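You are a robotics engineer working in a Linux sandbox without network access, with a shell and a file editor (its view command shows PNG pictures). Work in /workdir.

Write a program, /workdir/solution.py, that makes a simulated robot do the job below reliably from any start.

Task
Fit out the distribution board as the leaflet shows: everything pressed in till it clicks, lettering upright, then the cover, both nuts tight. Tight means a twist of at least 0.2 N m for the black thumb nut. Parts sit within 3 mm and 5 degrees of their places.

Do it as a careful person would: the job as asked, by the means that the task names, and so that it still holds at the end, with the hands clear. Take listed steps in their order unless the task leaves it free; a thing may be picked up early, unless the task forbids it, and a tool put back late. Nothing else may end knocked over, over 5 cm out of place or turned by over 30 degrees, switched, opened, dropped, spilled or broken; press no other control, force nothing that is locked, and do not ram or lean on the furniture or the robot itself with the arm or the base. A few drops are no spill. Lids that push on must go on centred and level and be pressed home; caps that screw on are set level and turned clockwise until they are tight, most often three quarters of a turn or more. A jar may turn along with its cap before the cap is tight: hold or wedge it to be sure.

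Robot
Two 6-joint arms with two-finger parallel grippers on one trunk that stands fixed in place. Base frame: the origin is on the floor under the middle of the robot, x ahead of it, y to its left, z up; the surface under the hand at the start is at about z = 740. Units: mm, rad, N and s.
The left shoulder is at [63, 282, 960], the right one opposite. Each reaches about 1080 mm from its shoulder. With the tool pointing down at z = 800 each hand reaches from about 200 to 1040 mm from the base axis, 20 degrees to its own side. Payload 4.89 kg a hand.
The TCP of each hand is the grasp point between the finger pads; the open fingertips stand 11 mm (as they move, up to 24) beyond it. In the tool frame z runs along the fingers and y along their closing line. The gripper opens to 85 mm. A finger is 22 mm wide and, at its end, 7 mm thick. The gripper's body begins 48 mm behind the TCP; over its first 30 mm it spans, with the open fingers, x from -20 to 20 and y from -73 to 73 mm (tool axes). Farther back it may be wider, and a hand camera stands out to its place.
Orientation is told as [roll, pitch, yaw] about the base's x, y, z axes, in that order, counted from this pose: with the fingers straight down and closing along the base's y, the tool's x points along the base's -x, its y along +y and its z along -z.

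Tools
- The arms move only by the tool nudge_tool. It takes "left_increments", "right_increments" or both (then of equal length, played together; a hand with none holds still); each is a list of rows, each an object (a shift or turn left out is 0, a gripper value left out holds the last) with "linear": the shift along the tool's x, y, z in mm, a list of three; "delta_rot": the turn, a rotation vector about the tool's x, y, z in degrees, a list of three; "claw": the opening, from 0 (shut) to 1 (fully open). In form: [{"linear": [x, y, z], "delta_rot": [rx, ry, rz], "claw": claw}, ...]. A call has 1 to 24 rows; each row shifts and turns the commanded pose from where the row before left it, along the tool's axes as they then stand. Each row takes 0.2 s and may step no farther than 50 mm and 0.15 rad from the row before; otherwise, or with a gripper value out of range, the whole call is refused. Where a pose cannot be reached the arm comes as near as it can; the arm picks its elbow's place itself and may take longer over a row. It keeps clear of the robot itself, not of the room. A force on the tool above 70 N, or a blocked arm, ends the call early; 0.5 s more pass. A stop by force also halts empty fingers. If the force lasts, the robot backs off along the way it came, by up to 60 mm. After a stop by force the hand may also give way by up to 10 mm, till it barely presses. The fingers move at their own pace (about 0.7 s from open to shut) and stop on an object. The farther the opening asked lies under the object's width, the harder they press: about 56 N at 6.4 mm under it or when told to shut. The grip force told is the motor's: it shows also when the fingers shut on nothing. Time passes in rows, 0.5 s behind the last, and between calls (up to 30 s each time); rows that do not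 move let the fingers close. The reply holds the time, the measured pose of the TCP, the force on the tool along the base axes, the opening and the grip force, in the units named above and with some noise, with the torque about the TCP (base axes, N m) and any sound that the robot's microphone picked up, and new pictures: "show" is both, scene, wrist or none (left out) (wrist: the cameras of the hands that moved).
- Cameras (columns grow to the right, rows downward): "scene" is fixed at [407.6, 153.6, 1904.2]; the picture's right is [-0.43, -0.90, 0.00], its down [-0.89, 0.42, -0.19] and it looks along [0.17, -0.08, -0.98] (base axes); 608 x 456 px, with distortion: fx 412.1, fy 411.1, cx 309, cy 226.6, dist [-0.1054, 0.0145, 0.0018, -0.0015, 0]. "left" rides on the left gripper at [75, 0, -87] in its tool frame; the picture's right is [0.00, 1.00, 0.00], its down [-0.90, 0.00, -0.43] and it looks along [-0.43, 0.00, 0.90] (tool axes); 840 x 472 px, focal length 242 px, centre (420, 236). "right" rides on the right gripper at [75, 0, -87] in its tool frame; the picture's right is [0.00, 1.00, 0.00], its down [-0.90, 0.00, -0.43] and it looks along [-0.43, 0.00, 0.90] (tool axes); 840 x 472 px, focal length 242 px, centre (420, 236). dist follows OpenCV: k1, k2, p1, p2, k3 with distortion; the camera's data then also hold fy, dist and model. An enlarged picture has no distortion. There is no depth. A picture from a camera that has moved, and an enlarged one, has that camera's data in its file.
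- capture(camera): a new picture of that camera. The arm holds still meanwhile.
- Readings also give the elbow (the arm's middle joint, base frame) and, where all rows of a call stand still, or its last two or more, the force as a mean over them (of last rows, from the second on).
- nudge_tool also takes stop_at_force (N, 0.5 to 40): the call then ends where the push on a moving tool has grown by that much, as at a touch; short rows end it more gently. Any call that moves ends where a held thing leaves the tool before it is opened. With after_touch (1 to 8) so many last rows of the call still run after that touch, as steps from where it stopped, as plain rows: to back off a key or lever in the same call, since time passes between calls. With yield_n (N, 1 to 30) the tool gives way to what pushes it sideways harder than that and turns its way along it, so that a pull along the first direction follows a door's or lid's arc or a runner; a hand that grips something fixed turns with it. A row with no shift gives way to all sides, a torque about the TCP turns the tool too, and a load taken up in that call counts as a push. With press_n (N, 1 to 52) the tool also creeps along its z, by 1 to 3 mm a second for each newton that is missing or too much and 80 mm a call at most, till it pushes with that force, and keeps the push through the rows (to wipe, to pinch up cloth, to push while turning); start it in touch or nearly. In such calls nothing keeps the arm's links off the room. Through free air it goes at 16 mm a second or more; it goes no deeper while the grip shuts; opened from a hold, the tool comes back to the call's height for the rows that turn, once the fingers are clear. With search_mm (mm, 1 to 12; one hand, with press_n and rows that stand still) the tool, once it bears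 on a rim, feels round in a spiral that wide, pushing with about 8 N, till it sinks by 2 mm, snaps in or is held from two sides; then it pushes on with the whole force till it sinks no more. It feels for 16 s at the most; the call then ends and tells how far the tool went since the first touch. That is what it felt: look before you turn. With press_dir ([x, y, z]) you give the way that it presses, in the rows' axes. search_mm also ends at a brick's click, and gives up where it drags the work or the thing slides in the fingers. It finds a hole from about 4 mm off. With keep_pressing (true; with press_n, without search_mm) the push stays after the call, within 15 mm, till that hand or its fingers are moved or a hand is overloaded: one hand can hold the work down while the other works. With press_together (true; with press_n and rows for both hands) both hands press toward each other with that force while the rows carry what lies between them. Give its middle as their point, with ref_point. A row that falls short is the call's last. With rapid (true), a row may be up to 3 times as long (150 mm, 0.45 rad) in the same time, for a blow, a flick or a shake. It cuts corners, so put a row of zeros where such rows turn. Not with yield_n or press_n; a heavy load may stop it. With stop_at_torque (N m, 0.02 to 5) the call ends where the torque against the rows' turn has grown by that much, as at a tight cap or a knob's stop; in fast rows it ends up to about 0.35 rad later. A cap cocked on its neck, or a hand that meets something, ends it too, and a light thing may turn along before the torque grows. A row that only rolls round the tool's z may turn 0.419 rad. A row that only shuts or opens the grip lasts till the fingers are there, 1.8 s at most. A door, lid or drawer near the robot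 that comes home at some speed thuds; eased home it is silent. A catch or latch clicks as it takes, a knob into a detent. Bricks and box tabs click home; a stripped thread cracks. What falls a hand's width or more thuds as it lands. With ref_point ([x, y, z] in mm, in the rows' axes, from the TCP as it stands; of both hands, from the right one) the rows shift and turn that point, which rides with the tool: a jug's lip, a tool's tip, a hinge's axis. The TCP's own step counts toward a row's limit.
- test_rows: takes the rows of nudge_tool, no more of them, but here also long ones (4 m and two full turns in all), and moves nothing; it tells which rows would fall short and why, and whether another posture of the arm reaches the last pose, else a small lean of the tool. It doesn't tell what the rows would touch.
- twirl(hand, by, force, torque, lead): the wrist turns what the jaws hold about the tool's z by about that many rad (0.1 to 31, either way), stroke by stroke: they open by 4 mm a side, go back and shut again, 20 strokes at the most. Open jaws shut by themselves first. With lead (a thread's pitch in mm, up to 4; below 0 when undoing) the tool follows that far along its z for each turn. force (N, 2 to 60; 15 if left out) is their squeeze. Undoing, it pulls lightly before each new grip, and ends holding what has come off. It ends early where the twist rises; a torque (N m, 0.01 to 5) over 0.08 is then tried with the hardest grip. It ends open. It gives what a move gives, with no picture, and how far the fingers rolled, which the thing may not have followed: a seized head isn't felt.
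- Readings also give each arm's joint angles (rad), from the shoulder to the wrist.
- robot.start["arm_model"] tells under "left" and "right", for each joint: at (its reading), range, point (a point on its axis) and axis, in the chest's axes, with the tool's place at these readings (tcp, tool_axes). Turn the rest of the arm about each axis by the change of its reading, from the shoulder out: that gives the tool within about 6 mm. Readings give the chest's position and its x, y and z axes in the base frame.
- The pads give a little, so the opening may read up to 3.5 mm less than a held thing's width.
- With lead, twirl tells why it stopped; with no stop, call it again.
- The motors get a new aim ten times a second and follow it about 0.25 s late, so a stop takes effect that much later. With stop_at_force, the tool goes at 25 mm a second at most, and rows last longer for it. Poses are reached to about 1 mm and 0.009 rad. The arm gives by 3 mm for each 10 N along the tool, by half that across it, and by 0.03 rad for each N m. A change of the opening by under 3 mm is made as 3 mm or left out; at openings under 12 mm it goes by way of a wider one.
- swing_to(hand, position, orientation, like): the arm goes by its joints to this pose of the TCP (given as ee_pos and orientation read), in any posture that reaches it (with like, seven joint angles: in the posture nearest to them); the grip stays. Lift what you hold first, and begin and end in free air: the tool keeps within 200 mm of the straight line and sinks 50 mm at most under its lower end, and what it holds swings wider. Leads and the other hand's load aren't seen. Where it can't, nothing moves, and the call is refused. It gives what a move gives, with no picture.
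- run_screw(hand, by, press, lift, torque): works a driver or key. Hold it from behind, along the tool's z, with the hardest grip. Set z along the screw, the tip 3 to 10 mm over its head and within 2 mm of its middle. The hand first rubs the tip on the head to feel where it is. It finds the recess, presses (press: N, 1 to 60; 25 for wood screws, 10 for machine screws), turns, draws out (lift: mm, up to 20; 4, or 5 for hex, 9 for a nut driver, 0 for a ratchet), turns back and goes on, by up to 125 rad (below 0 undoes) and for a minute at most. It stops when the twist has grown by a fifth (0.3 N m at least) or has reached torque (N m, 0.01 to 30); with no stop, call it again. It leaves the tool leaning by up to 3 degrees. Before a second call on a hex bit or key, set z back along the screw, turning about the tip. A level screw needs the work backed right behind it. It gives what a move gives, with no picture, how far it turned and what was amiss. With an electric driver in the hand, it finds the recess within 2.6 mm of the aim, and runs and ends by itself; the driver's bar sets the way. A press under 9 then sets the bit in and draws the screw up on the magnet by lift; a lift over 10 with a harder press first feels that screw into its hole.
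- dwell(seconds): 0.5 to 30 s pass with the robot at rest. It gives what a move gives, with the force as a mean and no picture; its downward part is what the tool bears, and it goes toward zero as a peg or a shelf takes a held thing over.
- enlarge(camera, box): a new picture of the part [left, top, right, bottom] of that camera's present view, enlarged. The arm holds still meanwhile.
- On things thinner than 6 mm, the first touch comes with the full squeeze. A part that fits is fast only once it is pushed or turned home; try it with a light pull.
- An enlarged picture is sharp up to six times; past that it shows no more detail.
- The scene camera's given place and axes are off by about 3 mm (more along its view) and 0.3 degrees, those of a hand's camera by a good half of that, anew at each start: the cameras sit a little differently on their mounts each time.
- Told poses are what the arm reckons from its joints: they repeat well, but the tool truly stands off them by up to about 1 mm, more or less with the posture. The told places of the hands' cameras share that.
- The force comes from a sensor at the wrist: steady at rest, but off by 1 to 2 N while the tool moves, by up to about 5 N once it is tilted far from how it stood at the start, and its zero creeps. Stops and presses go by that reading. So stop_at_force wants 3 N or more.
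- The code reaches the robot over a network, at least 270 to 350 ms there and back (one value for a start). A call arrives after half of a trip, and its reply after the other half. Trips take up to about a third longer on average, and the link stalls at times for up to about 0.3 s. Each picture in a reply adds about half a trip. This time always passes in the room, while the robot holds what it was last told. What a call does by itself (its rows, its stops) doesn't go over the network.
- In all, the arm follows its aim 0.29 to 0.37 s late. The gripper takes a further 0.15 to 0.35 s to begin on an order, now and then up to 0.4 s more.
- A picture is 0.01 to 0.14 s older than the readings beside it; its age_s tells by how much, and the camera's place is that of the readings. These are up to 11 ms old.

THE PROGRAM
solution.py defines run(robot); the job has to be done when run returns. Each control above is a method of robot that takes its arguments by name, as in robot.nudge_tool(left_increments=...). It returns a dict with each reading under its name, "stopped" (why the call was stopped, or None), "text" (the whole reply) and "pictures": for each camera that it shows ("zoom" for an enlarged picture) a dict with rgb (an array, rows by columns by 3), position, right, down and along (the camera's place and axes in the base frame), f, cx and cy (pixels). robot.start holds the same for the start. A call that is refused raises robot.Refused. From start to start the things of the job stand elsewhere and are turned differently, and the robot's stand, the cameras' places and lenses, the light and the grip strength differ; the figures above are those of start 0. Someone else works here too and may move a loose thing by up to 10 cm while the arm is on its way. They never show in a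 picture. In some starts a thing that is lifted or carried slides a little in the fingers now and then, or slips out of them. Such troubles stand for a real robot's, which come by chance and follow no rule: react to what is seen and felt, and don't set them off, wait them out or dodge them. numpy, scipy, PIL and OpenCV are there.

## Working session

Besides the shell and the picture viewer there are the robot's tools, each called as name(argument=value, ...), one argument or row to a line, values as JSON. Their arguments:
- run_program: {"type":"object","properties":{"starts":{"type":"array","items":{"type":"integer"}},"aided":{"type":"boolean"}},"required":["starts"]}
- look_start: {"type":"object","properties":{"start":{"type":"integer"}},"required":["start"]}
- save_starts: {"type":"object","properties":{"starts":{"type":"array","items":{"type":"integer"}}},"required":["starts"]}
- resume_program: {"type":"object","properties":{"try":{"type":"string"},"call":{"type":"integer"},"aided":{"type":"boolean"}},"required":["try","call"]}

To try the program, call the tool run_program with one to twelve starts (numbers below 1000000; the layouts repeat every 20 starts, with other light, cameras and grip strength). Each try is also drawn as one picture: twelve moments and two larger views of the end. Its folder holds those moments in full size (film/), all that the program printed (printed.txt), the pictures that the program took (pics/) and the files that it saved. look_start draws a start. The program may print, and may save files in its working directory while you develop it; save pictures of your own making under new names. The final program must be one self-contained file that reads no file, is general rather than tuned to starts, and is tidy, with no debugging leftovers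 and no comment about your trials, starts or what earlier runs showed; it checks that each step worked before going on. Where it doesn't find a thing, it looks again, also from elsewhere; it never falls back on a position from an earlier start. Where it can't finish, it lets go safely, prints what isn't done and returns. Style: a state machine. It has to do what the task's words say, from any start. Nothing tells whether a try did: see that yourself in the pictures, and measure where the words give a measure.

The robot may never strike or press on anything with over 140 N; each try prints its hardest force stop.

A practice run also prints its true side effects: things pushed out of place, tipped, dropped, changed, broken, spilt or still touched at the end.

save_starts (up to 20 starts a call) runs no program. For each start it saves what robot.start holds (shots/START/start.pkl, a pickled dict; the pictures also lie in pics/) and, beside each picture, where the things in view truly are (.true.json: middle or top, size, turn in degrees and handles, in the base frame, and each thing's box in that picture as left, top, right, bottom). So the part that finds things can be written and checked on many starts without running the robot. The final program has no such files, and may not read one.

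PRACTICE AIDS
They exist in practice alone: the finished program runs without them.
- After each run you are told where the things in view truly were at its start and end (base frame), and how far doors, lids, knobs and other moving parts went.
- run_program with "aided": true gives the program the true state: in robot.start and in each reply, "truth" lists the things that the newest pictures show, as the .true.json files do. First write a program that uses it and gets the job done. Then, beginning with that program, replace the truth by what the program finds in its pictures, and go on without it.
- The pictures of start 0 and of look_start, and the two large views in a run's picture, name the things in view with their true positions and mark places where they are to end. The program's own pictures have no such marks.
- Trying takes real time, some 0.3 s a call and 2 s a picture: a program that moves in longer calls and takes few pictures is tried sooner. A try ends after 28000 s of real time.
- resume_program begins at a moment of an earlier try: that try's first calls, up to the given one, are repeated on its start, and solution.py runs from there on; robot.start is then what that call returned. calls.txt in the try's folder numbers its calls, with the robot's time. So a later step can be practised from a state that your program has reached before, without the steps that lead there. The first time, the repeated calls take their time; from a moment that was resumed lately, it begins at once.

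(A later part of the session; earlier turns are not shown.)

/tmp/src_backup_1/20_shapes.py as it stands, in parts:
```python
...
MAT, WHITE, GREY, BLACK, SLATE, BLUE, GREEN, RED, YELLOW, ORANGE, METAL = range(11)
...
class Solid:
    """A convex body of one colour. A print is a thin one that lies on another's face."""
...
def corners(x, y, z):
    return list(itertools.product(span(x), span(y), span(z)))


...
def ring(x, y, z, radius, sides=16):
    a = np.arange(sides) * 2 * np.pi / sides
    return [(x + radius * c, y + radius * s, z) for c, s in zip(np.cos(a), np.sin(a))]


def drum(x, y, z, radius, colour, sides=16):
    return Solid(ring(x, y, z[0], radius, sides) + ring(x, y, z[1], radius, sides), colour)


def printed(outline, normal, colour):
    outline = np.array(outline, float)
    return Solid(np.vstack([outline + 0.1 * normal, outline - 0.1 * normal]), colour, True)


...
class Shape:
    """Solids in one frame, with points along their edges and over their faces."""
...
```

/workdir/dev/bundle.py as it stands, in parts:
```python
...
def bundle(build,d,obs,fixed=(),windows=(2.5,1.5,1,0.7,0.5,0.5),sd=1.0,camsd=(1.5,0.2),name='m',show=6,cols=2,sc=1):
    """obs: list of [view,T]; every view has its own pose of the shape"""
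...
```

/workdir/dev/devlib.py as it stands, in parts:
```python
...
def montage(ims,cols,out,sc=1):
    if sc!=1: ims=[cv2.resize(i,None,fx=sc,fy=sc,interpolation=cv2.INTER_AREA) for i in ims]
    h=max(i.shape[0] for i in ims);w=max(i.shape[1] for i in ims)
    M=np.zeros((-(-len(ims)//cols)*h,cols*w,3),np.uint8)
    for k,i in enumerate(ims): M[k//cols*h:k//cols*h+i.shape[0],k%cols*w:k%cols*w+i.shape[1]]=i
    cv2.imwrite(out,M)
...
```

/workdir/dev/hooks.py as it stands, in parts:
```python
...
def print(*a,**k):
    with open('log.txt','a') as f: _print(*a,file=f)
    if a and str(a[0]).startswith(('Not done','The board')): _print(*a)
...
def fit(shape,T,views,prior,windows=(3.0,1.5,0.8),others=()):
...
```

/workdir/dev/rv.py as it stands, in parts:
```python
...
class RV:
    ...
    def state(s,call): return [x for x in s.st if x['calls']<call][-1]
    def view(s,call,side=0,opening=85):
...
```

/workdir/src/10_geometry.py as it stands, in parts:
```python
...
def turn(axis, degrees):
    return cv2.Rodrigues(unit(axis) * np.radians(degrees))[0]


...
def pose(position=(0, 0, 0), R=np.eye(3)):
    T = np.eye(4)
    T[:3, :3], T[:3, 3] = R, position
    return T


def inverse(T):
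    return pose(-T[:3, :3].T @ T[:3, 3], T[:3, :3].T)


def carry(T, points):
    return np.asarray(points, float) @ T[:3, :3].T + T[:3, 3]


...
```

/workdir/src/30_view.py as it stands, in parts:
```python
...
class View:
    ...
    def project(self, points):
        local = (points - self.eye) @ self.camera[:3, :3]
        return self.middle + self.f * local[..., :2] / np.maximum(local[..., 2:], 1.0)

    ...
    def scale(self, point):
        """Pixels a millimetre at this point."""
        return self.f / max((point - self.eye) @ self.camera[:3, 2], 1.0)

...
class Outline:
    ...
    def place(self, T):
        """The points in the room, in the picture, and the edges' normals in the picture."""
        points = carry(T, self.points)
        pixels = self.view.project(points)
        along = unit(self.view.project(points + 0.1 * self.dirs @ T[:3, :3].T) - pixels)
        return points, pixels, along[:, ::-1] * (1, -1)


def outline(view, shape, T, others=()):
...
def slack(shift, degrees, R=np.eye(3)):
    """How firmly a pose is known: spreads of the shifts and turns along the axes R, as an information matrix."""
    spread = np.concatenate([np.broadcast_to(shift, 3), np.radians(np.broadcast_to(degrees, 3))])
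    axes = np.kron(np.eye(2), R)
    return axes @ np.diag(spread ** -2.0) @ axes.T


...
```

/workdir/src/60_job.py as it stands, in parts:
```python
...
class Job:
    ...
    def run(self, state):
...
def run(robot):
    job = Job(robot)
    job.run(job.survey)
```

View /workdir/pics/a.jpg

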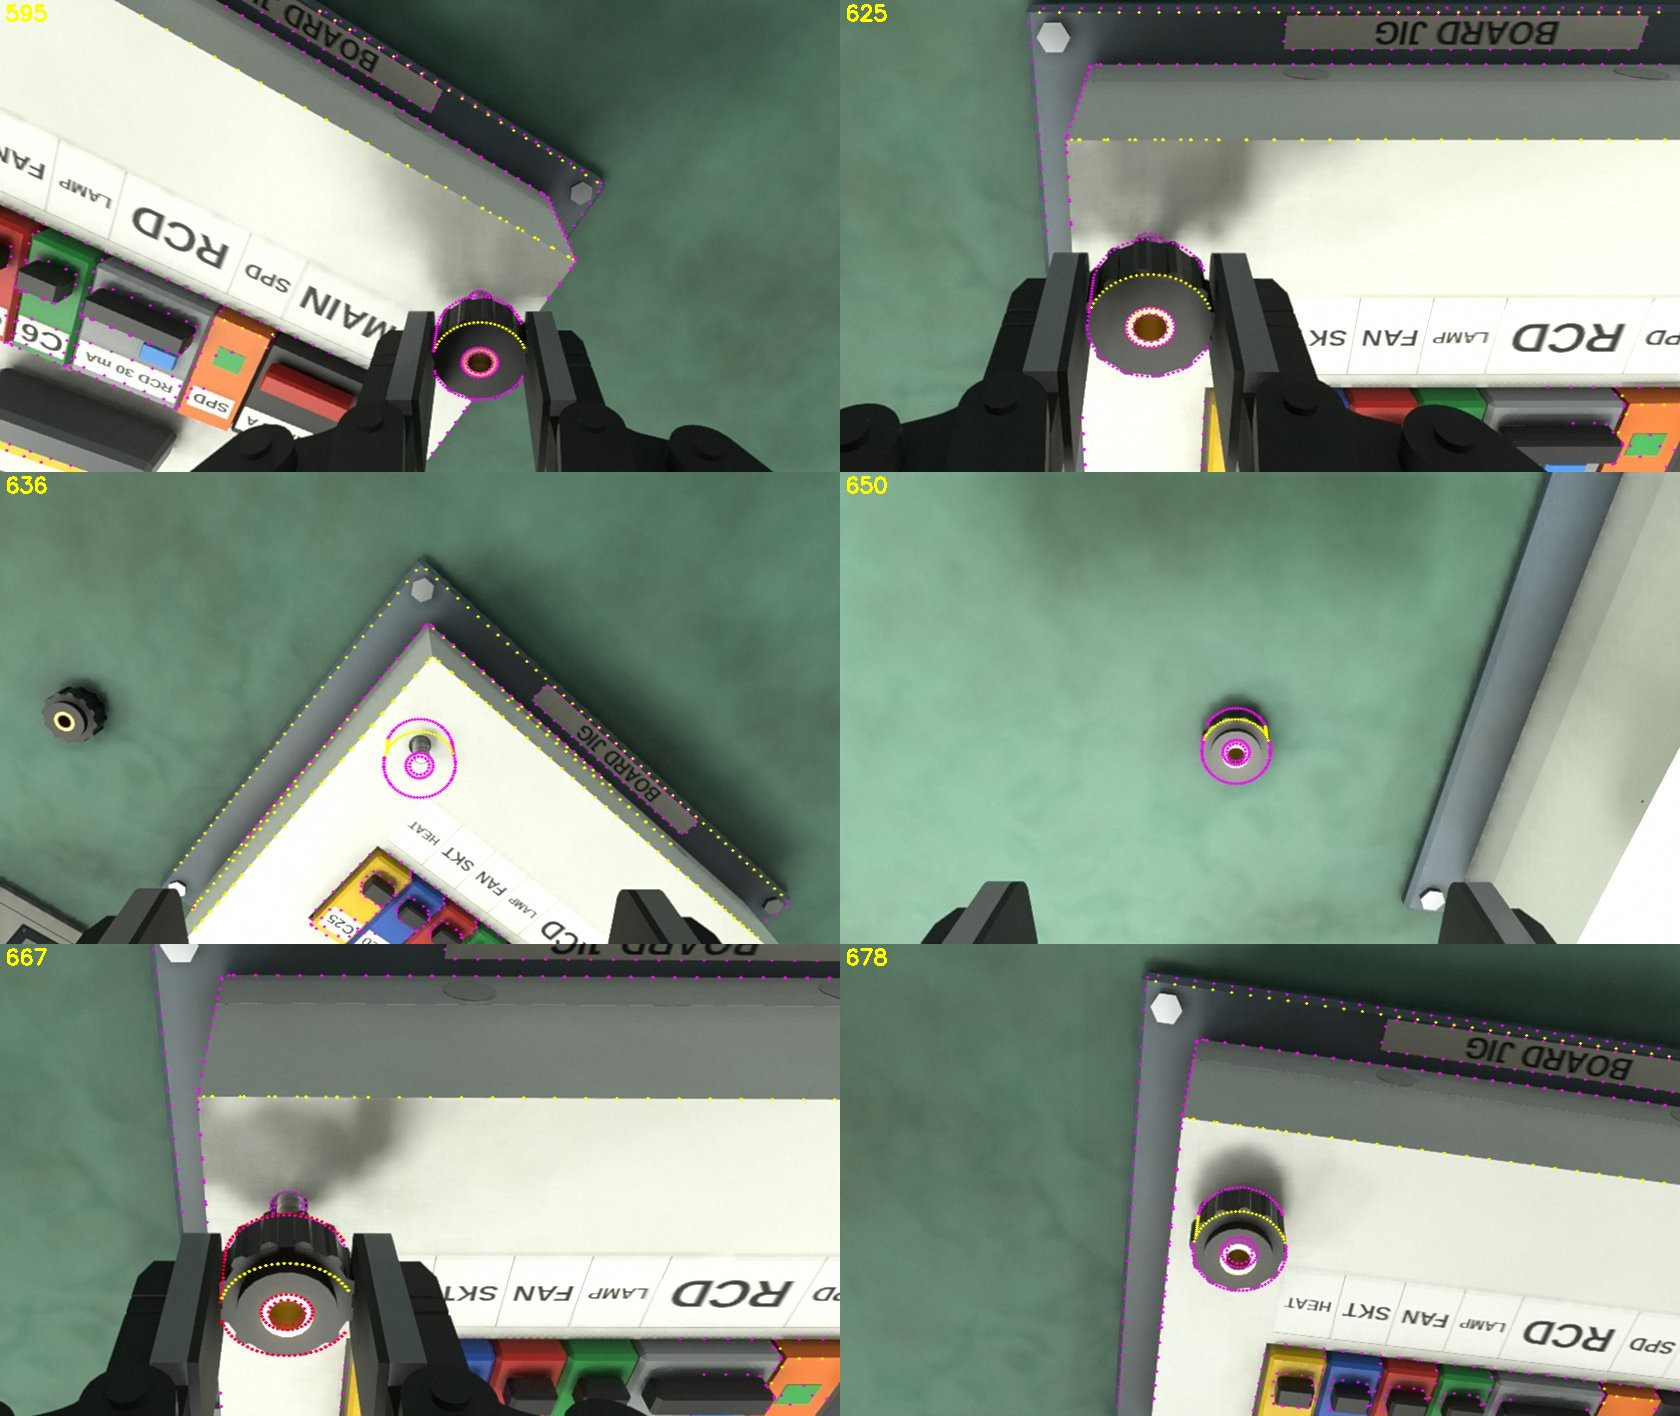

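```bash
cd /workdir; awk '/== choose \[cover\]/{f=1} f' runs/011_start5/log.txt | cut -c1-200 | grep -v "^== choose" | grep -v "^== \(grasp\|approach\|plan\)" | head -90; awk '/== choose \[cover\]/{f=1} f' runs/011_start7/log.txt | cut -c1-200 | grep -v "^== choose" | grep -v "^== \(grasp\|approach\|plan\)" | sed -n 16,40p
```

```text
   move thumb nut at [531. -34. 748.] right w25/39 tilt 0>0 twist 0 cost 7.8 tip [ 0.  0. 13.] to [485. -40.]
   fit refind pic606 r15 q 0.56 n 143 moved [ 0.94 -0.23  0.03] rot [ 0.03 -0.01 -1.19]
   gripped 26.0 49.6 [-0.3 -0.5 -0.5]
== set_down [thumb nut] t=1214 call=616 real=1185
   fit see_load pic618 r15 q 0.51 n 120 moved [ 0.2  -0.2  -0.11] rot [-0.01  0.01 -0.  ]
   fit see_load pic618 r15 q 0.55 n 117 moved [-0.59 -0.1  -4.18] rot [  0.04 -15.16  -0.  ]
   > 621 right [485.  -40.6 768. ] F [-0.1 -0.3 -0.2] M [ 0.05 -0.02  0.01] w 26.0 ['stopped in row 9 (right hand): touch']
   move thumb nut at [485. -40. 748.] right w25/39 tilt 0>0 twist 0 cost 7.6 tip [ 0.  0. 13.] to [485. -40.]
   fit refind pic627 r15 q 0.54 n 143 moved [-0.83  0.09  0.09] rot [-0.02  0.03 -2.49]
   gripped 25.6 48.8 [ 0.1 -0.3 -0.4]
== set_down [thumb nut] t=1250 call=634 real=1218
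   fit see_load pic636 r15 q 0.56 n 121 moved [ 0.91 -0.1  -0.53] rot [0.01 0.01 0.  ]
   fit see_load pic636 r15 q 0.50 n 128 moved [-1.08  0.21 -3.47] rot [-0.02 -1.57 -0.03]
   > 639 right [484.1 -40.4 768.2] F [ 0.1 -0.4 -0.3] M [0.07 0.   0.02] w 25.6 ['stopped in row 9 (right hand): touch']
   move thumb nut at [485. -40. 748.] right w25/39 tilt 0>0 twist 0 cost 7.6 tip [ 0.  0. 13.] to [485. -40.]
   fit refind pic645 r15 q 0.56 n 135 moved [-0.99  0.47  0.07] rot [-0.02  0.   -0.46]
   gripped 25.6 49.0 [ 0.1  0.  -0.1]
== set_down [thumb nut] t=1286 call=652 real=1248
   fit see_load pic654 r15 q 0.53 n 121 moved [ 0.42 -0.35 -0.21] rot [-0.    0.02 -0.  ]
   fit see_load pic654 r15 q 0.49 n 133 moved [-1.8  -0.05 -3.37] rot [-0.06 -1.39 -0.03]
   > 657 right [483.8 -40.8 767.2] F [ 0.3 -0.2 -0.2] M [0.04 0.03 0.02] w 25.6 ['stopped in row 8 (right hand): touch']
   move thumb nut at [484. -40. 748.] right w25/39 tilt 0>0 twist 0 cost 7.6 tip [ 0.  0. 13.] to [485. -40.]
   fit refind pic663 r15 q 0.54 n 134 moved [-0.69  0.2   0.11] rot [-0.01  0.   -0.7 ]
   gripped 25.6 48.4 [ 0.1  0.2 -0.3]
== set_down [thumb nut] t=1324 call=673 real=1276
   fit see_load pic675 r15 q 0.54 n 120 moved [ 0.79 -0.21 -0.88] rot [0.   0.01 0.  ]
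   fit see_load pic675 r15 q 0.55 n 118 moved [-0.49 -0.14 -2.75] rot [-0.12 -0.36 -0.03]
   > 678 right [484.3 -41.1 767.8] F [ 0.  -0.6 -0.1] M [ 0.1  -0.01  0.01] w 25.6 ['stopped in row 7 (right hand): touch']
   move thumb nut at [485. -41. 748.] right w25/39 tilt 0>0 twist 0 cost 7.6 tip [ 0.  0. 13.] to [485. -40.]
   fit refind pic684 r15 q 0.53 n 134 moved [-0.39 -0.01  0.07] rot [-0.   -0.01 -0.87]
   gripped 25.6 48.6 [ 0.  -0.2 -0.5]
== set_down [thumb nut] t=1359 call=691 real=1304
   fit see_load pic693 r15 q 0.47 n 132 moved [ 0.76 -0.2  -0.33] rot [-0.02  0.02 -0.  ]
   fit see_load pic693 r15 q 0.53 n 133 moved [-1.62  0.03 -3.81] rot [-0.02 -1.22 -0.  ]
   > 695 right [485.9 -39.3 767.6] F [ 0.1 -0.7 -0.1] M [0.1  0.   0.02] w 25.6 ['stopped in row 9 (right hand): touch']
   move thumb nut at [485. -40. 752.] right w25/39 tilt 50>41 twist 0 cost 17.5 tip [-0.  -0.5  9.1] to [484. -48.]
   fit refind pic701 r15 q 0.58 n 148 moved [ 0.68 -0.81  0.08] rot [ 0.02 -0.01  0.71]
   gripped 25.3 48.7 [ 2.4 -0.6 -0.3]
== set_down [thumb nut] t=1397 call=711 real=1332
   fit see_load pic713 r15 q 0.33 n 85 moved [ 0.14 -0.2   0.03] rot [ 0. -0. -0.]
   fit see_load pic713 r15 q 0.47 n 82 moved [0.59 1.94 8.84] rot [-12.03  -0.02  -0.  ]
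   > 716 right [478.7 -66.5 769.9] F [-0.9  0.4 -0.6] M [ 0.08 -0.11 -0.07] w 25.3 ['stopped in row 8 (right hand): touch']
   move thumb nut at [485. -40. 752.] right w25/39 tilt 60>30 twist 0 cost 7.8 tip [-0.  -2.5  7.8] to [485. -40.]
   fit refind pic722 r15 q 0.50 n 150 moved [-0.56 -0.68 -5.4 ] rot [-0.28  2.47  0.  ]
== seek [thumb nut] t=1422 call=722 real=1353
    [('thumb nut', [846, 17, 748], 1.0)] LOST []
   move thumb nut at [484. -43. 752.] right w25/39 tilt 31>60 twist 0 cost 8.1 tip [ 0.5 -0.8 12.4] to [ 485. -120.]
   fit refind pic728 r15 q 0.69 n 154 moved [ 0.55  0.07 -1.44] rot [ 0.2  -0.35  0.01]
   gripped 25.3 49.0 [-0.6 -0.2 -1.1]
== set_down [thumb nut] t=1453 call=737 real=1374
   fit see_load pic739 r15 q 0.80 n 120 moved [ 0.25  0.1  -0.38] rot [ 0.  0. -0.]
   > 742 right [ 495.1 -136.6  763. ] F [ 0.6 -1.4  2.7] M [-0.19 -0.13 -0.04] w 25.3 ['stopped in row 11 (right hand): touch']
   move thumb nut at [846.  17. 748.] left w25/39 tilt 0>0 twist 0.0 cost 1.0 tip [-0.   0.   4.5] to seat
   fit refind pic748 r15 q 0.78 n 155 moved [-0.35 -0.2  -0.06] rot [0.07 0.02 1.16]
   gripped 25.6 48.5 [-0.4  0.4  0.3]
== bring [thumb nut] t=1499 call=758 real=1406
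   fit see_load pic762 r15 q 0.72 n 136 moved [-0.17 -0.23 -0.03] rot [ 0.02 -0.02 -0.  ]
   fit see_load pic762 r15 q 0.79 n 136 moved [ 1.42 -3.16 -3.82] rot [-1.59 -0.98  0.01]
   fit see_seat pic762 r178 q 0.85 n 335 moved [ 0.23 -0.08  0.14] rot [-0.16 -0.05 -0.27]
== insert [thumb nut] t=1504 call=762 real=1412
   height [ 1.78 -2.73 22.88] rot [-1.52 -1.3   0.57] F [-0.2  0.1  0.4]
   fit see_load pic765 r15 q 0.86 n 137 moved [ 0.2  -0.27  0.27] rot [-0. -0. -0.]
   fit see_seat pic765 r178 q 0.86 n 269 moved [-0.15  0.23  0.1 ] rot [-0.02  0.01  0.02]
   height [ 0.49 -0.   12.93] rot [-0.01 -0.41 -0.2 ] F [0.2 0.9 0.6]
   height [-0.46 -0.21  7.93] rot [-0.06 -0.31 -0.19] F [-0.3  1.3  4.2]
== screw [thumb nut] t=1519 call=771 real=1426
   > 772 left [639.   60.2 864.2] F [0.2 0.4 0.2] M [-0.06  0.01 -0.01] w 0.0 ['fingers rolled: 2.443', 'strokes: 2', 'stopped: the grip shut on nothing']
== verify [thumb nut] t=1539 call=772 real=1443
   fit verify pic776 r178 q 0.80 n 319 moved [ 0.08 -0.37  0.02] rot [0.19 0.12 0.02]
   fit verify pic776 r15 q 0.17 n 151 moved [1.54 1.11 0.13] rot [-0.43 -0.39  0.09]
   move thumb nut at [638.  57. 831.] left w25/39 tilt 0>0 twist 0.0 cost 0.3 tip [-0.   0.   4.5] to seat
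   fit refind pic778 r15 q 0.12 n 150 moved [-2.54  0.76 -0.05] rot [0.   0.   0.01]
== seek [thumb nut] t=1548 call=778 real=1452
    [('thumb nut', [485, -120, 748], 1.0)] LOST ['thumb nut']
   move thumb nut at [ 485. -120.  748.] right w25/39 tilt 0>0 twist 0.0 cost 0.2 tip [0.  0.  4.5] to seat
   fit refind pic790 r15 q 0.87 n 150 moved [-0.48  0.27  0.14] rot [-0.02 -0.04 -3.08]
   gripped 25.3 48.0 [-0.2 -0.1 -0.3]
== bring [thumb nut] t=1595 call=800 real=1487
   fit see_load pic804 r15 q 0.77 n 112 moved [ 0.08 -0.3  -0.15] rot [ 0.01 -0.01  0.  ]
   fit see_load pic804 r15 q 0.88 n 113 moved [-2.28 -1.67 -3.2 ] rot [-0.72  1.31 -0.  ]
   fit see_seat pic804 r178 q 0.81 n 332 moved [-0.51  0.45  0.52] rot [0.37 0.02 0.26]
== insert [thumb nut] t=1600 call=804 real=1495
   > 806 right [637.   56.1 868.3] F [-0.4 -0.6  1. ] M [ 0.1  -0.06  0.  ] w 25.3 ['stopped in row 2 (right hand): touch']
== lift_out [thumb nut] t=1605 call=806 real=1500
   height [-0.34  0.22 21.89] rot [-0.05  0.07 -0.19] F [-0.4 -0.6  1. ]
   fit see_load pic808 r15 q 0.83 n 116 moved [ 0.02 -0.09 -0.05] rot [-0.01 -0.   -0.  ]
   fit see_seat pic808 r178 q 0.78 n 337 moved [-0.12  0.07 -0.1 ] rot [0.02 0.01 0.02]
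== insert [thumb nut] t=1606 call=808 real=1503
   > 810 right [636.5  56.6 868.5] F [-0.8 -0.1  0.1] M [ 0.   -0.11  0.01] w 25.3 ['stopped in row 3 (right hand): touch']
== lift_out [thumb nut] t=1610 call=810 real=1507
== verify [thumb nut] t=1356 call=567 real=1390
   fit verify pic571 r178 q 0.81 n 396 moved [ 0.24 -0.01 -0.02] rot [ 0.01 -0.02  0.  ]
   fit verify pic571 r15 q 0.72 n 153 moved [ 0.85 -0.62  0.2 ] rot [-2.28  0.38  0.67]
   move thumb nut at [ 753. -436.  748.] right w25/39 tilt 0>0 twist 0 cost 7.7 tip [ 0.  0. 13.] to [ 565. -440.]
   fit refind pic573 r15 q 0.53 n 136 moved [-0.02 -0.26  0.13] rot [-0.01 -0.01  0.8 ]
   gripped 25.2 59.4 [-1.3 -0.1  1.5]
== set_down [thumb nut] t=1391 call=583 real=1417
   fit see_load pic585 r15 q 0.53 n 92 moved [ 0.77  0.1  -0.32] rot [ 0.   -0.01  0.  ]
   fit see_load pic585 r15 q 0.50 n 89 moved [1.23 0.12 0.23] rot [-0.01  1.28  0.01]
   > 588 right [ 565.  -439.9  767.3] F [-0.8  0.4  1.3] M [-0.05 -0.13  0.01] w 25.2 ['stopped in row 10 (right hand): touch']
   move thumb nut at [ 566. -440.  748.] right w25/39 tilt 0>0 twist 0 cost 7.0 tip [ 0.  0. 13.] to [ 565. -440.]
   fit refind pic594 r15 q 0.52 n 128 moved [-0.64  0.58  0.18] rot [0.   0.02 1.32]
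   gripped 25.6 58.7 [-0.2  1.   1.8]
== set_down [thumb nut] t=1434 call=603 real=1457
   fit see_load pic605 r15 q 0.44 n 128 moved [ 0.89  0.27 -0.6 ] rot [0.02 0.   0.  ]
   fit see_load pic605 r15 q 0.52 n 119 moved [ 1.13  0.27 -4.89] rot [ -0.11 -25.6   -0.03]
   > 607 right [ 561.4 -439.1  768.9] F [-1.8 -0.2  1.6] M [ 0.05 -0.2   0.08] w 25.6 ['stopped in row 9 (right hand): touch']
   move thumb nut at [ 565. -440.  756.] right w25/39 tilt 50>41 twist 0 cost 15.3 tip [-0.  -0.4 13.1] to [ 559. -435.]
   fit refind pic613 r15 q 0.31 n 143 moved [ 1.16 -0.17  0.04] rot [0.   0.   0.56]
== seek [thumb nut] t=1455 call=613 real=1478
    [('thumb nut', [575, -442, 748], 1.0)] LOST []
   move thumb nut at [ 575. -442.  748.] right w25/39 tilt 0>1 twist 0.0 cost 0.2 tip [-0.   0.   4.5] to seat
   fit refind pic619 r15 q 0.86 n 143 moved [-0.87 -0.1  -0.11] rot [0.05 0.09 0.29]
   gripped 25.2 59.2 [-1.3 -0.5  1.1]
== bring [thumb nut] t=1490 call=629 real=1504
```

```bash
cd /workdir/dev; cat > t.py <<'E'
from rv import *
ims=[]
def crop(run,call,P=None,rad=22):
    r=RV(run);v=r.view(call);S=r.state(call)
    if P is None:
        P=(v.tool@inverse(v.meta['G']))[:3,3]+8*Z if v.meta['G'] is not None else carry(S['loose'][S['thing']][1],8*Z)
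    c=v.project(np.array(P,float));h=rad*v.scale(np.array(P,float))
    k=210/h;M=np.array([[k,0,210-k*c[0]],[0,k,210-k*c[1]]])
    im=cv2.warpAffine(v.rgb[:,:,::-1],M,(420,420),flags=cv2.INTER_CUBIC)
    im=(255*(im/255.)**0.6).astype(np.uint8);cv2.putText(im,f'{run[4:]} {call} {v.scale(np.array(P,float)):.1f}',(5,20),0,0.6,(0,255,255),2);ims.append(im)
crop('011_start9',625);crop('011_start9',667);crop('011_start9',636,(755,-256,748));crop('011_start9',608)
crop('011_start5',606);crop('011_start5',618);crop('011_start5',713);crop('011_start5',728)
crop('011_start5',739);crop('011_start5',762);crop('011_start5',804);crop('011_start5',722)
montage(ims,4,'/workdir/pics/a.jpg')
E
python3 t.py
```

```text
(no output)
```

View /workdir/pics/a.jpg

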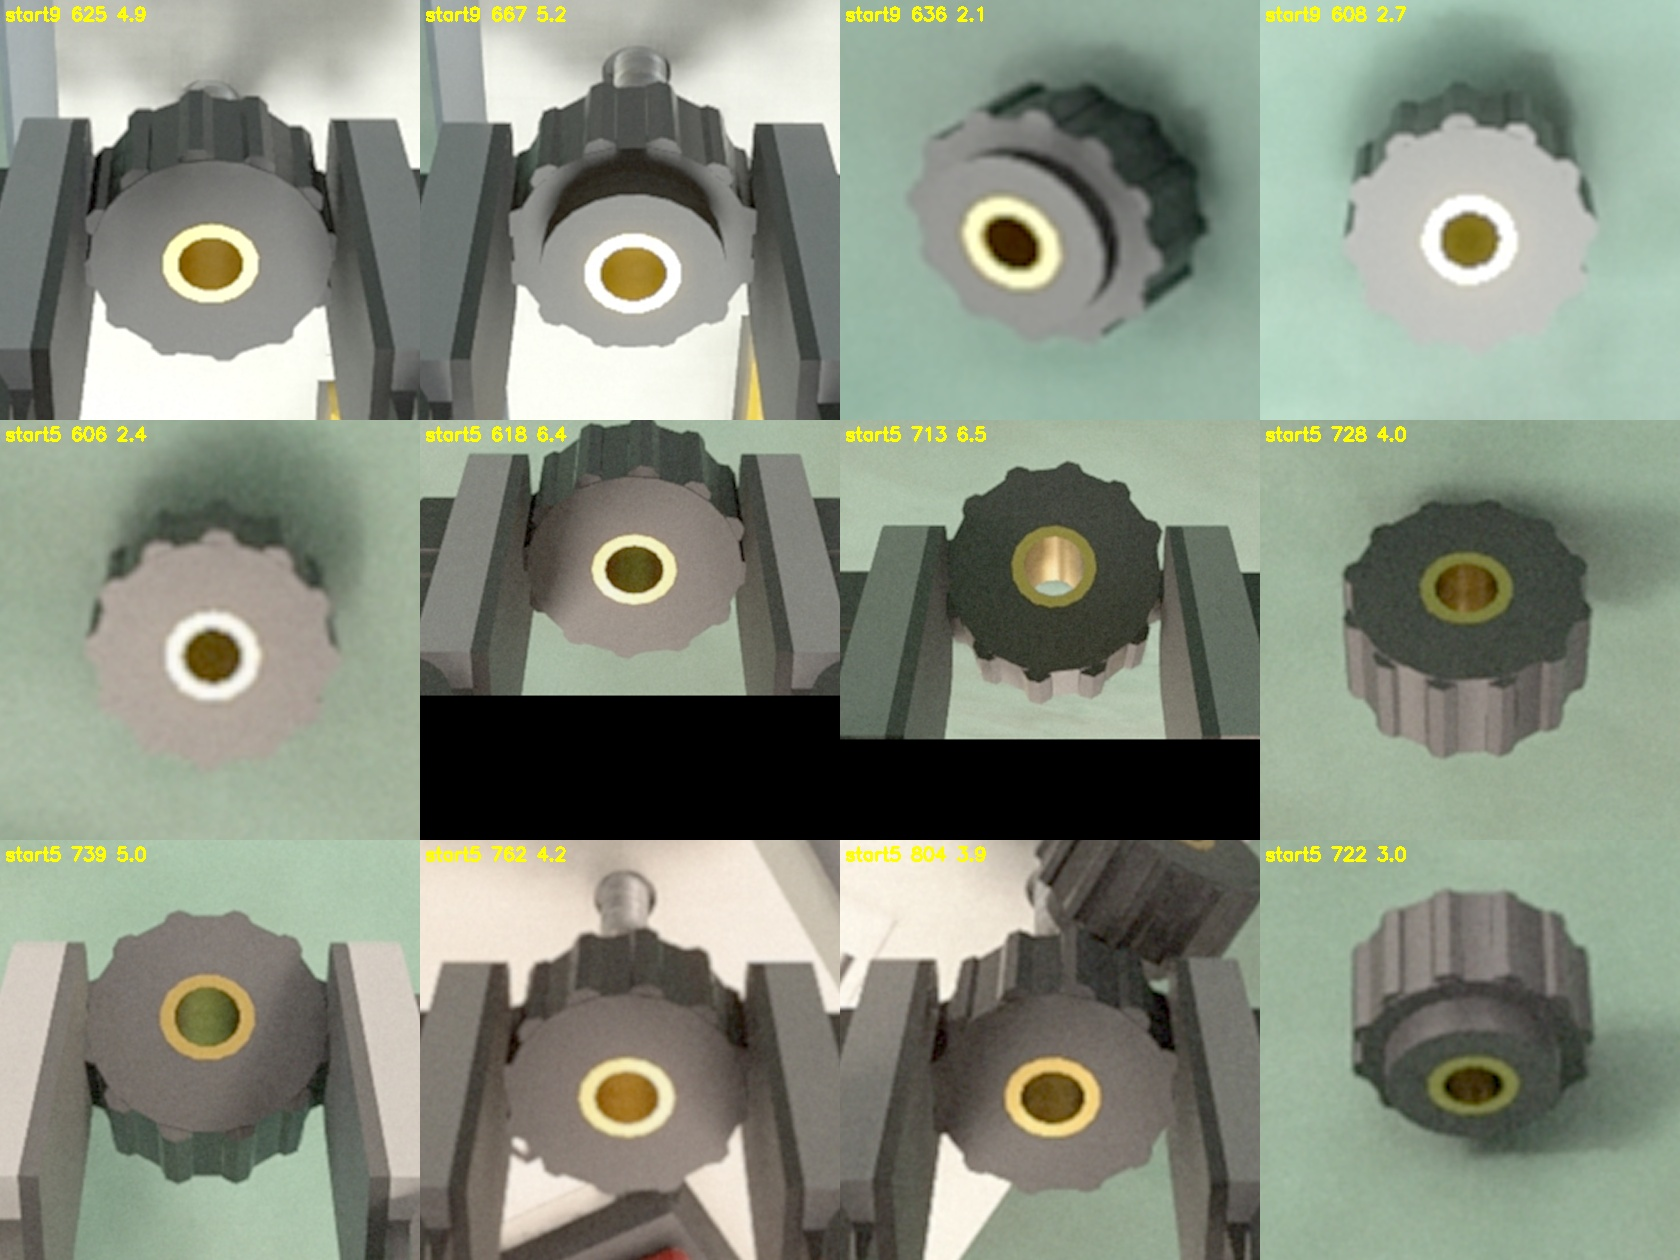

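```bash
cd /workdir/dev; cat bundle.py meas7.py
```

```text
from devlib import *; loadsrc(globals(),30)
class PShape(Shape):
    def __init__(self,solids):
        super().__init__(solids); self.edges=self.along_edges(np.clip(self.radius/22,1,6)); self.edge_points=self.edges[0]
    def along_edges(self,step):
        step=min(step,3.0)
        rec=[];base=0
        for s in self.solids:
            for a,b in s.edges:
                n=max(1,round(np.linalg.norm(s.points[b]-s.points[a])/step))
                rec+=[(base+a,base+b,(i+.5)/n) for i in range(n)]
            base+=len(s.points)
        rec=np.array(rec);self.a,self.b,self.t=rec[:,0].astype(int),rec[:,1].astype(int),rec[:,2:]
        P=self.at(self.points);keep=self.depth_inside(P).max(1)<0.15
        self.a,self.b,self.t=self.a[keep],self.b[keep],self.t[keep]
        return P[keep],unit(self.points[self.b]-self.points[self.a])
    def at(self,pts): return pts[self.a]*(1-self.t)+pts[self.b]*self.t
def bundle(build,d,obs,fixed=(),windows=(2.5,1.5,1,0.7,0.5,0.5),sd=1.0,camsd=(1.5,0.2),name='m',show=6,cols=2,sc=1):
    """obs: list of [view,T]; every view has its own pose of the shape"""
    d=dict(d);d0=dict(d);keys=[k for k in d if k not in fixed];nk=len(keys)
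    T0=[o[1] for o in obs]
    for o in obs:
        sh=PShape(build(d)); o[1]=fit(sh,o[1],[o[0]],slack(3,1.5),(4,2.5,1.5)).T
    for win in windows:
        sh=PShape(build(d))
        D=[]
        for k in keys:
            e=dict(d);e[k]+=0.01;D.append((sh.at(np.vstack([s.points for s in build(e)]))-sh.edge_points)/0.01)
        n=nk+6*len(obs);Js=[];rs=[];ws=[]
        for i,(v,T) in enumerate(obs):
            l=outline(v,sh,T);off,w=find_edges(l,T,win);pts,_,nr=l.place(T)
            J6=edge_slopes(v,pts,nr,carry(T,sh.centre));J=np.zeros((len(off),n));J[:,nk+6*i:nk+6*i+6]=J6
            for j in range(nk): J[:,j]=(J6[:,:3]*(D[j][l.index]@T[:3,:3].T)).sum(1)
            s=np.hypot(0.35,0.25*win*v.scale(T[:3,3]));Js.append(J/s);rs.append(off/s);ws.append(w)
        J=np.vstack(Js);r=np.concatenate(rs);w0=np.concatenate(ws)
        Pm=np.zeros((n,n));m=np.zeros(n)
        Pm[:nk,:nk]=np.eye(nk)/sd**2;m[:nk]=[d[k]-d0[k] for k in keys]
        for i,(v,T) in enumerate(obs):
            s=slice(nk+6*i,nk+6*i+6);Pm[s,s]=slack(*camsd)
            m[s]=np.r_[carry(T,sh.centre)-carry(T0[i],sh.centre),rotvec(T[:3,:3]@T0[i][:3,:3].T)]
        x=np.zeros(n)
        for wd in(3,2,1.5,1,1,1):
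            w=0.25*w0/(1+((r-J@x)/wd)**2)**2;H=J.T*w@J+Pm;x=np.linalg.solve(H,J.T@(w*r)-Pm@m)
        for j,k in enumerate(keys): d[k]+=x[j]
        for i,o in enumerate(obs): o[1]=nudged(o[1],x[nk+6*i:nk+6*i+6],carry(o[1],sh.centre))
    S=np.sqrt(np.diag(np.linalg.inv(H)))
    print(name,', '.join(f'{k}={d[k]:.2f}({S[j]:.2f})' for j,k in enumerate(keys)))
    sh=PShape(build(d))
    print('  view offsets',' '.join(str(np.round(o[1][:3,3]-T0[i][:3,3],1)) for i,o in enumerate(obs[:8])))
    montage([draw(globals(),v,[(sh,T)]) for v,T in obs[:show]],cols,f'/workdir/pics/{name}.png',sc)
    return d
def mk(p): return View(p,camera_of(p))
from rv import *
exec(open('bundle.py').read().split('\n',1)[1].replace("slack(3,1.5),(4,2.5,1.5)","slack(2,0.1),(1.5,1)"))
r=RV('009')
def build(d):
    s=[Solid(corners(d['hx']-d['bv'],d['hy']-d['bv'],[0])+corners(d['hx'],d['hy'],(d['bv'],d['h'])),BLUE),box(d['mx'],d['my'],(d['h'],d['mz']),METAL)]
    for k in range(-3,4):
        x=k*d['p']
        s.append(drum(x,0,(d['mz'],d['sz']),d['sr'],GREY,12))
        for sg in(-1,1):
            s.append(printed([(a,sg*d['my'],b) for a,b,_ in ring(x,d['oz'],0,d['orad'],12)],Y*sg,BLACK))
    return s
d=dict(hx=35,hy=8,bv=1,h=16,mx=33,my=4.2,mz=24.3,p=9.15,sz=26,sr=2.9,oz=20,orad=2.2)
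sh=Shape(build(d))
obs=[]
def thingT(c,name): return [T for n,T,_,_ in r.state(c)['loose'] if n==name][0]
for c,a in {35:90,108:90,53:-50,81:0,84:0,129:-50,153:0,156:0}.items():
    v=r.view(c,opening=70);v.hidden=[];best=None
    for dz in (-6,-3,0,3,6):
       for dx in(-6,-3,0,3,6):
        R=turn(Y,a)@np.array([[0,1,0],[1,0,0],[0,0,-1.]])
        T=v.tool@pose((dx,0,dz+12)-R@[0,0,9],R)
        f=fit(sh,T,[v],slack((3,.6,3),(.3,.05,.3),v.tool[:3,:3]),(3,1.5,.7))
        if best is None or f.quality*f.count>best.quality*best.count: best=f
    print(c,best.quality,(inverse(v.tool)@best.T)[:3,3],np.degrees(np.arctan2((inverse(v.tool)@best.T)[0,2],-(inverse(v.tool)@best.T)[2,2])));obs.append([v,best.T])
for c,name in [(27,'neutral bar'),(45,'neutral bar'),(68,'neutral bar'),(101,'earth bar'),(118,'earth bar'),(144,'earth bar')]:
    v=r.view(c);T=thingT(c,name)
    f=fit(sh,T,[v],slack((4,4,1),(.1,.1,5)),(5,2.5,1.2,.8));print(c,f.quality,f.T[:3,3]);obs.append([v,f.T])
d=bundle(build,d,obs,fixed=('hx',),name='m',show=6,camsd=(2,.1),windows=(1.5,1,.7,.7,.5,.5,.4))
for v,T in obs[:8]:
    G=inverse(v.tool)@T;print(G[:3,3],np.degrees(np.arctan2(G[0,2],-G[2,2])))
for v,T in obs[8:]: print(T[:3,3],T[2,:3])
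```

```bash
cd /workdir/dev; cat > meas8.py <<'E'
from rv import *
exec(open('bundle.py').read().split('\n',1)[1].replace("slack(3,1.5),(4,2.5,1.5)","slack(2,0.3),(1.0,.7)"))
def build(d):
    H=d['H']
    s=[drum(0,0,(d['zc'],H),d['rb'],BLACK,24),drum(0,0,(0,d['zc']),d['rc'],BLACK,20)]
    for a in range(0,180,30):
        s.append(Solid(np.array(corners(d['rr'],d['w1'],(d['zc']+.01,d['zr']))+corners(11.8,d['w0'],(d['zc']+.01,d['zr'])))@turn(Z,a).T,BLACK))
    for z,sg in((0,-1),(H,1)):
        s+=[printed(ring(0,0,z,d['ro'],20),Z*sg,METAL),printed(ring(0,0,z+sg*.05,d['ri'],20),Z*sg,BLACK)]
    return s
d=dict(H=16,zc=4,rb=12,rc=9,rr=13,w1=.7,w0=1.5,zr=15.7,ro=4.8,ri=3.3)
sh=Shape(build(d))
obs=[]
def best(v,Ts,prior):
    fs=[fit(sh,T@pose(R=turn(Z,a)),[v],prior,(3,1.5,.8,.5)) for T in Ts for a in(0,10,20)]
    return max(fs,key=lambda f:f.quality)
FL=pose((0,0,16),turn(X,180))
for run,c,flip in[('011_start9',625,0),('011_start9',667,1),('011_start9',664,1),('011_start9',622,0),('011_start9',595,0),('011_start5',762,0),('011_start5',804,0),('011_start5',618,2),('011_start5',636,2)]:
    r=RV(run);v=r.view(c);G=v.meta['G']
    G0=[s for s in r.st if s['calls']<c and s['state'] in('bring','set_down')][-1];G=[l for l in G0['loads'] if l][0][0]
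    T=v.tool@inverse(G)@(FL if flip else np.eye(4))
    if flip==2:T=T
    f=best(v,[T],slack(1,(.5,.5,8)));print(run,c,round(f.quality,2),f.count,f.T[:3,3]-T[:3,3]);obs.append([v,f.T])
for run,c,flip in[('011_start9',608,0),('011_start9',580,0),('011_start9',650,1),('011_start9',644,1),('011_start5',748,0),('011_start5',790,0),('011_start5',606,0)]:
    r=RV(run);v=r.view(c);S=r.state(c);T=S['loose'][S['thing']][1];cen=carry(T,8*Z)
    T=pose((*cen[:2],740))@(FL if flip else np.eye(4))
    f=best(v,[T],slack((3,3,.3),(.1,.1,8)));print(run,c,round(f.quality,2),f.count,f.T[:3,3]-T[:3,3]);obs.append([v,f.T])
r=RV('011_start5');v=r.view(728);S=r.state(728);T=S['loose'][S['thing']][1];f=best(v,[T],slack(3,5));print(f.quality,f.T);obs.append([v,f.T])
d=bundle(build,d,obs,fixed=('H','rr'),name='m',show=6,camsd=(.7,.5),windows=(1,.7,.7,.5,.5,.4))
for v,T in obs: print(T[:3,3],T[2,:3],(inverse(v.tool)@T)[:3,3])
ims=[]
for v,T in obs[:3]+obs[5:6]+obs[9:12]+obs[-1:]:
    P=carry(T,8*Z);c=v.project(P);h=20*v.scale(P);k=210/h;M=np.array([[k,0,210-k*c[0]],[0,k,210-k*c[1]]])
    im=cv2.warpAffine(v.rgb[:,:,::-1],M,(420,420),flags=cv2.INTER_CUBIC);im=(255*(im/255.)**0.6).astype(np.uint8)
    l=outline(v,Shape(build(d)),T)
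    for p in l.place(T)[1]: cv2.circle(im,tuple(((p-c)*k+210).round().astype(int).tolist()),1,(0,0,255),-1)
    ims.append(im)
montage(ims,4,'/workdir/pics/a.jpg')
E
python3 meas8.py
```

```text
011_start9 625 0.95 171 [ 0.6   0.53 -0.39]
011_start9 667 0.9 175 [1.58 0.49 0.14]
011_start9 664 0.93 178 [ 1.87  0.31 -0.35]
011_start9 622 0.96 159 [ 0.02  0.44 -0.54]
011_start9 595 0.96 155 [ 0.19  0.42 -0.29]
011_start5 762 0.98 154 [ 0.63 -0.71 -1.18]
011_start5 804 0.93 148 [ 0.4   0.68 -1.01]
011_start5 618 0.94 165 [-1.18 -0.32 -1.03]
011_start5 636 0.97 164 [-0.49 -0.11 -0.59]
011_start9 608 0.92 234 [ 0.17 -0.07 -0.07]
011_start9 580 0.95 227 [ 0.32  0.48 -0.05]
011_start9 650 0.85 262 [ 0.07  0.28 -0.02]
011_start9 644 0.84 256 [ 1.19 -0.88 -0.01]
011_start5 748 0.81 223 [ 0.16 -0.38 -0.09]
011_start5 790 0.95 229 [ 0.56 -0.33 -0.03]
011_start5 606 0.9 238 [-0.17  0.24 -0.1 ]
0.9820958399157452 [[  0.99   0.07  -0.11 486.01]
 [ -0.11  -0.02  -0.99 -33.29]
 [ -0.07   1.    -0.02 752.09]
 [  0.     0.     0.     1.  ]]
m zc=4.15(0.05), rb=11.94(0.02), rc=9.14(0.04), w1=0.54(0.03), w0=2.02(0.04), zr=15.54(0.04), ro=4.77(0.02), ri=3.23(0.02)
  view offsets [-0.2 -0.   0.3] [ 0.2  0.  -0.2] [ 0.2  0.  -0.2] [-0.1 -0.   0.2] [-0.1  0.   0.1] [ 0.2 -0.1 -0.2] [ 0.   0.1 -0. ] [-0.2 -0.1  0.4]
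[ 639.23 -137.05  830.1 ] [-0.  0.  1.] [-1.04  0.51 28.01]
[ 638.32 -137.71  848.32] [-0.18 -0.04 -0.98] [-1.57  0.5  13.15]
[ 641.71 -136.69  857.62] [-0.    0.01 -1.  ] [-1.88  0.31 13.38]
[ 640.43 -136.07  843.1 ] [ 0. -0.  1.] [-0.48  0.43 28.2 ]
[639.53  56.98 831.28] [-0.   -0.01  1.  ] [ 0.07  0.33 29.12]
[639.35  56.95 840.61] [ 0.01 -0.    1.  ] [-0.73 -0.29 30.19]
[639.61  57.82 841.9 ] [ 0.01 -0.01  1.  ] [-0.37  0.44 28.7 ]
[483.99 -40.08 779.7 ] [ 0.   -0.01  1.  ] [ 1.12  0.32 28.39]
[484.   -39.53 779.14] [-0.  0.  1.] [ 0.41  0.19 28.36]
[ 841.38 -280.28  739.56] [ 0. -0.  1.] [ -0.01  -1.22 118.63]
[517.99  -0.5  739.68] [0. 0. 1.] [ -1.45   0.68 118.42]
[ 755.1  -255.65  755.8 ] [ 0. -0. -1.] [ -0.24   0.04 102.6 ]
[ 755.53 -255.59  755.76] [-0. -0. -1.] [ -1.09  -2.1  102.54]
[846.01  17.14 739.46] [0. 0. 1.] [ -0.69   0.24 118.74]
[ 485.73 -120.13  739.78] [-0.  0.  1.] [ -0.05   0.71 117.92]
[530.65 -33.73 739.59] [0. 0. 1.] [  0.26   0.74 117.41]
[485.93 -33.57 752.29] [-0.08  1.   -0.01] [-12.3   -1.65 120.61]
```

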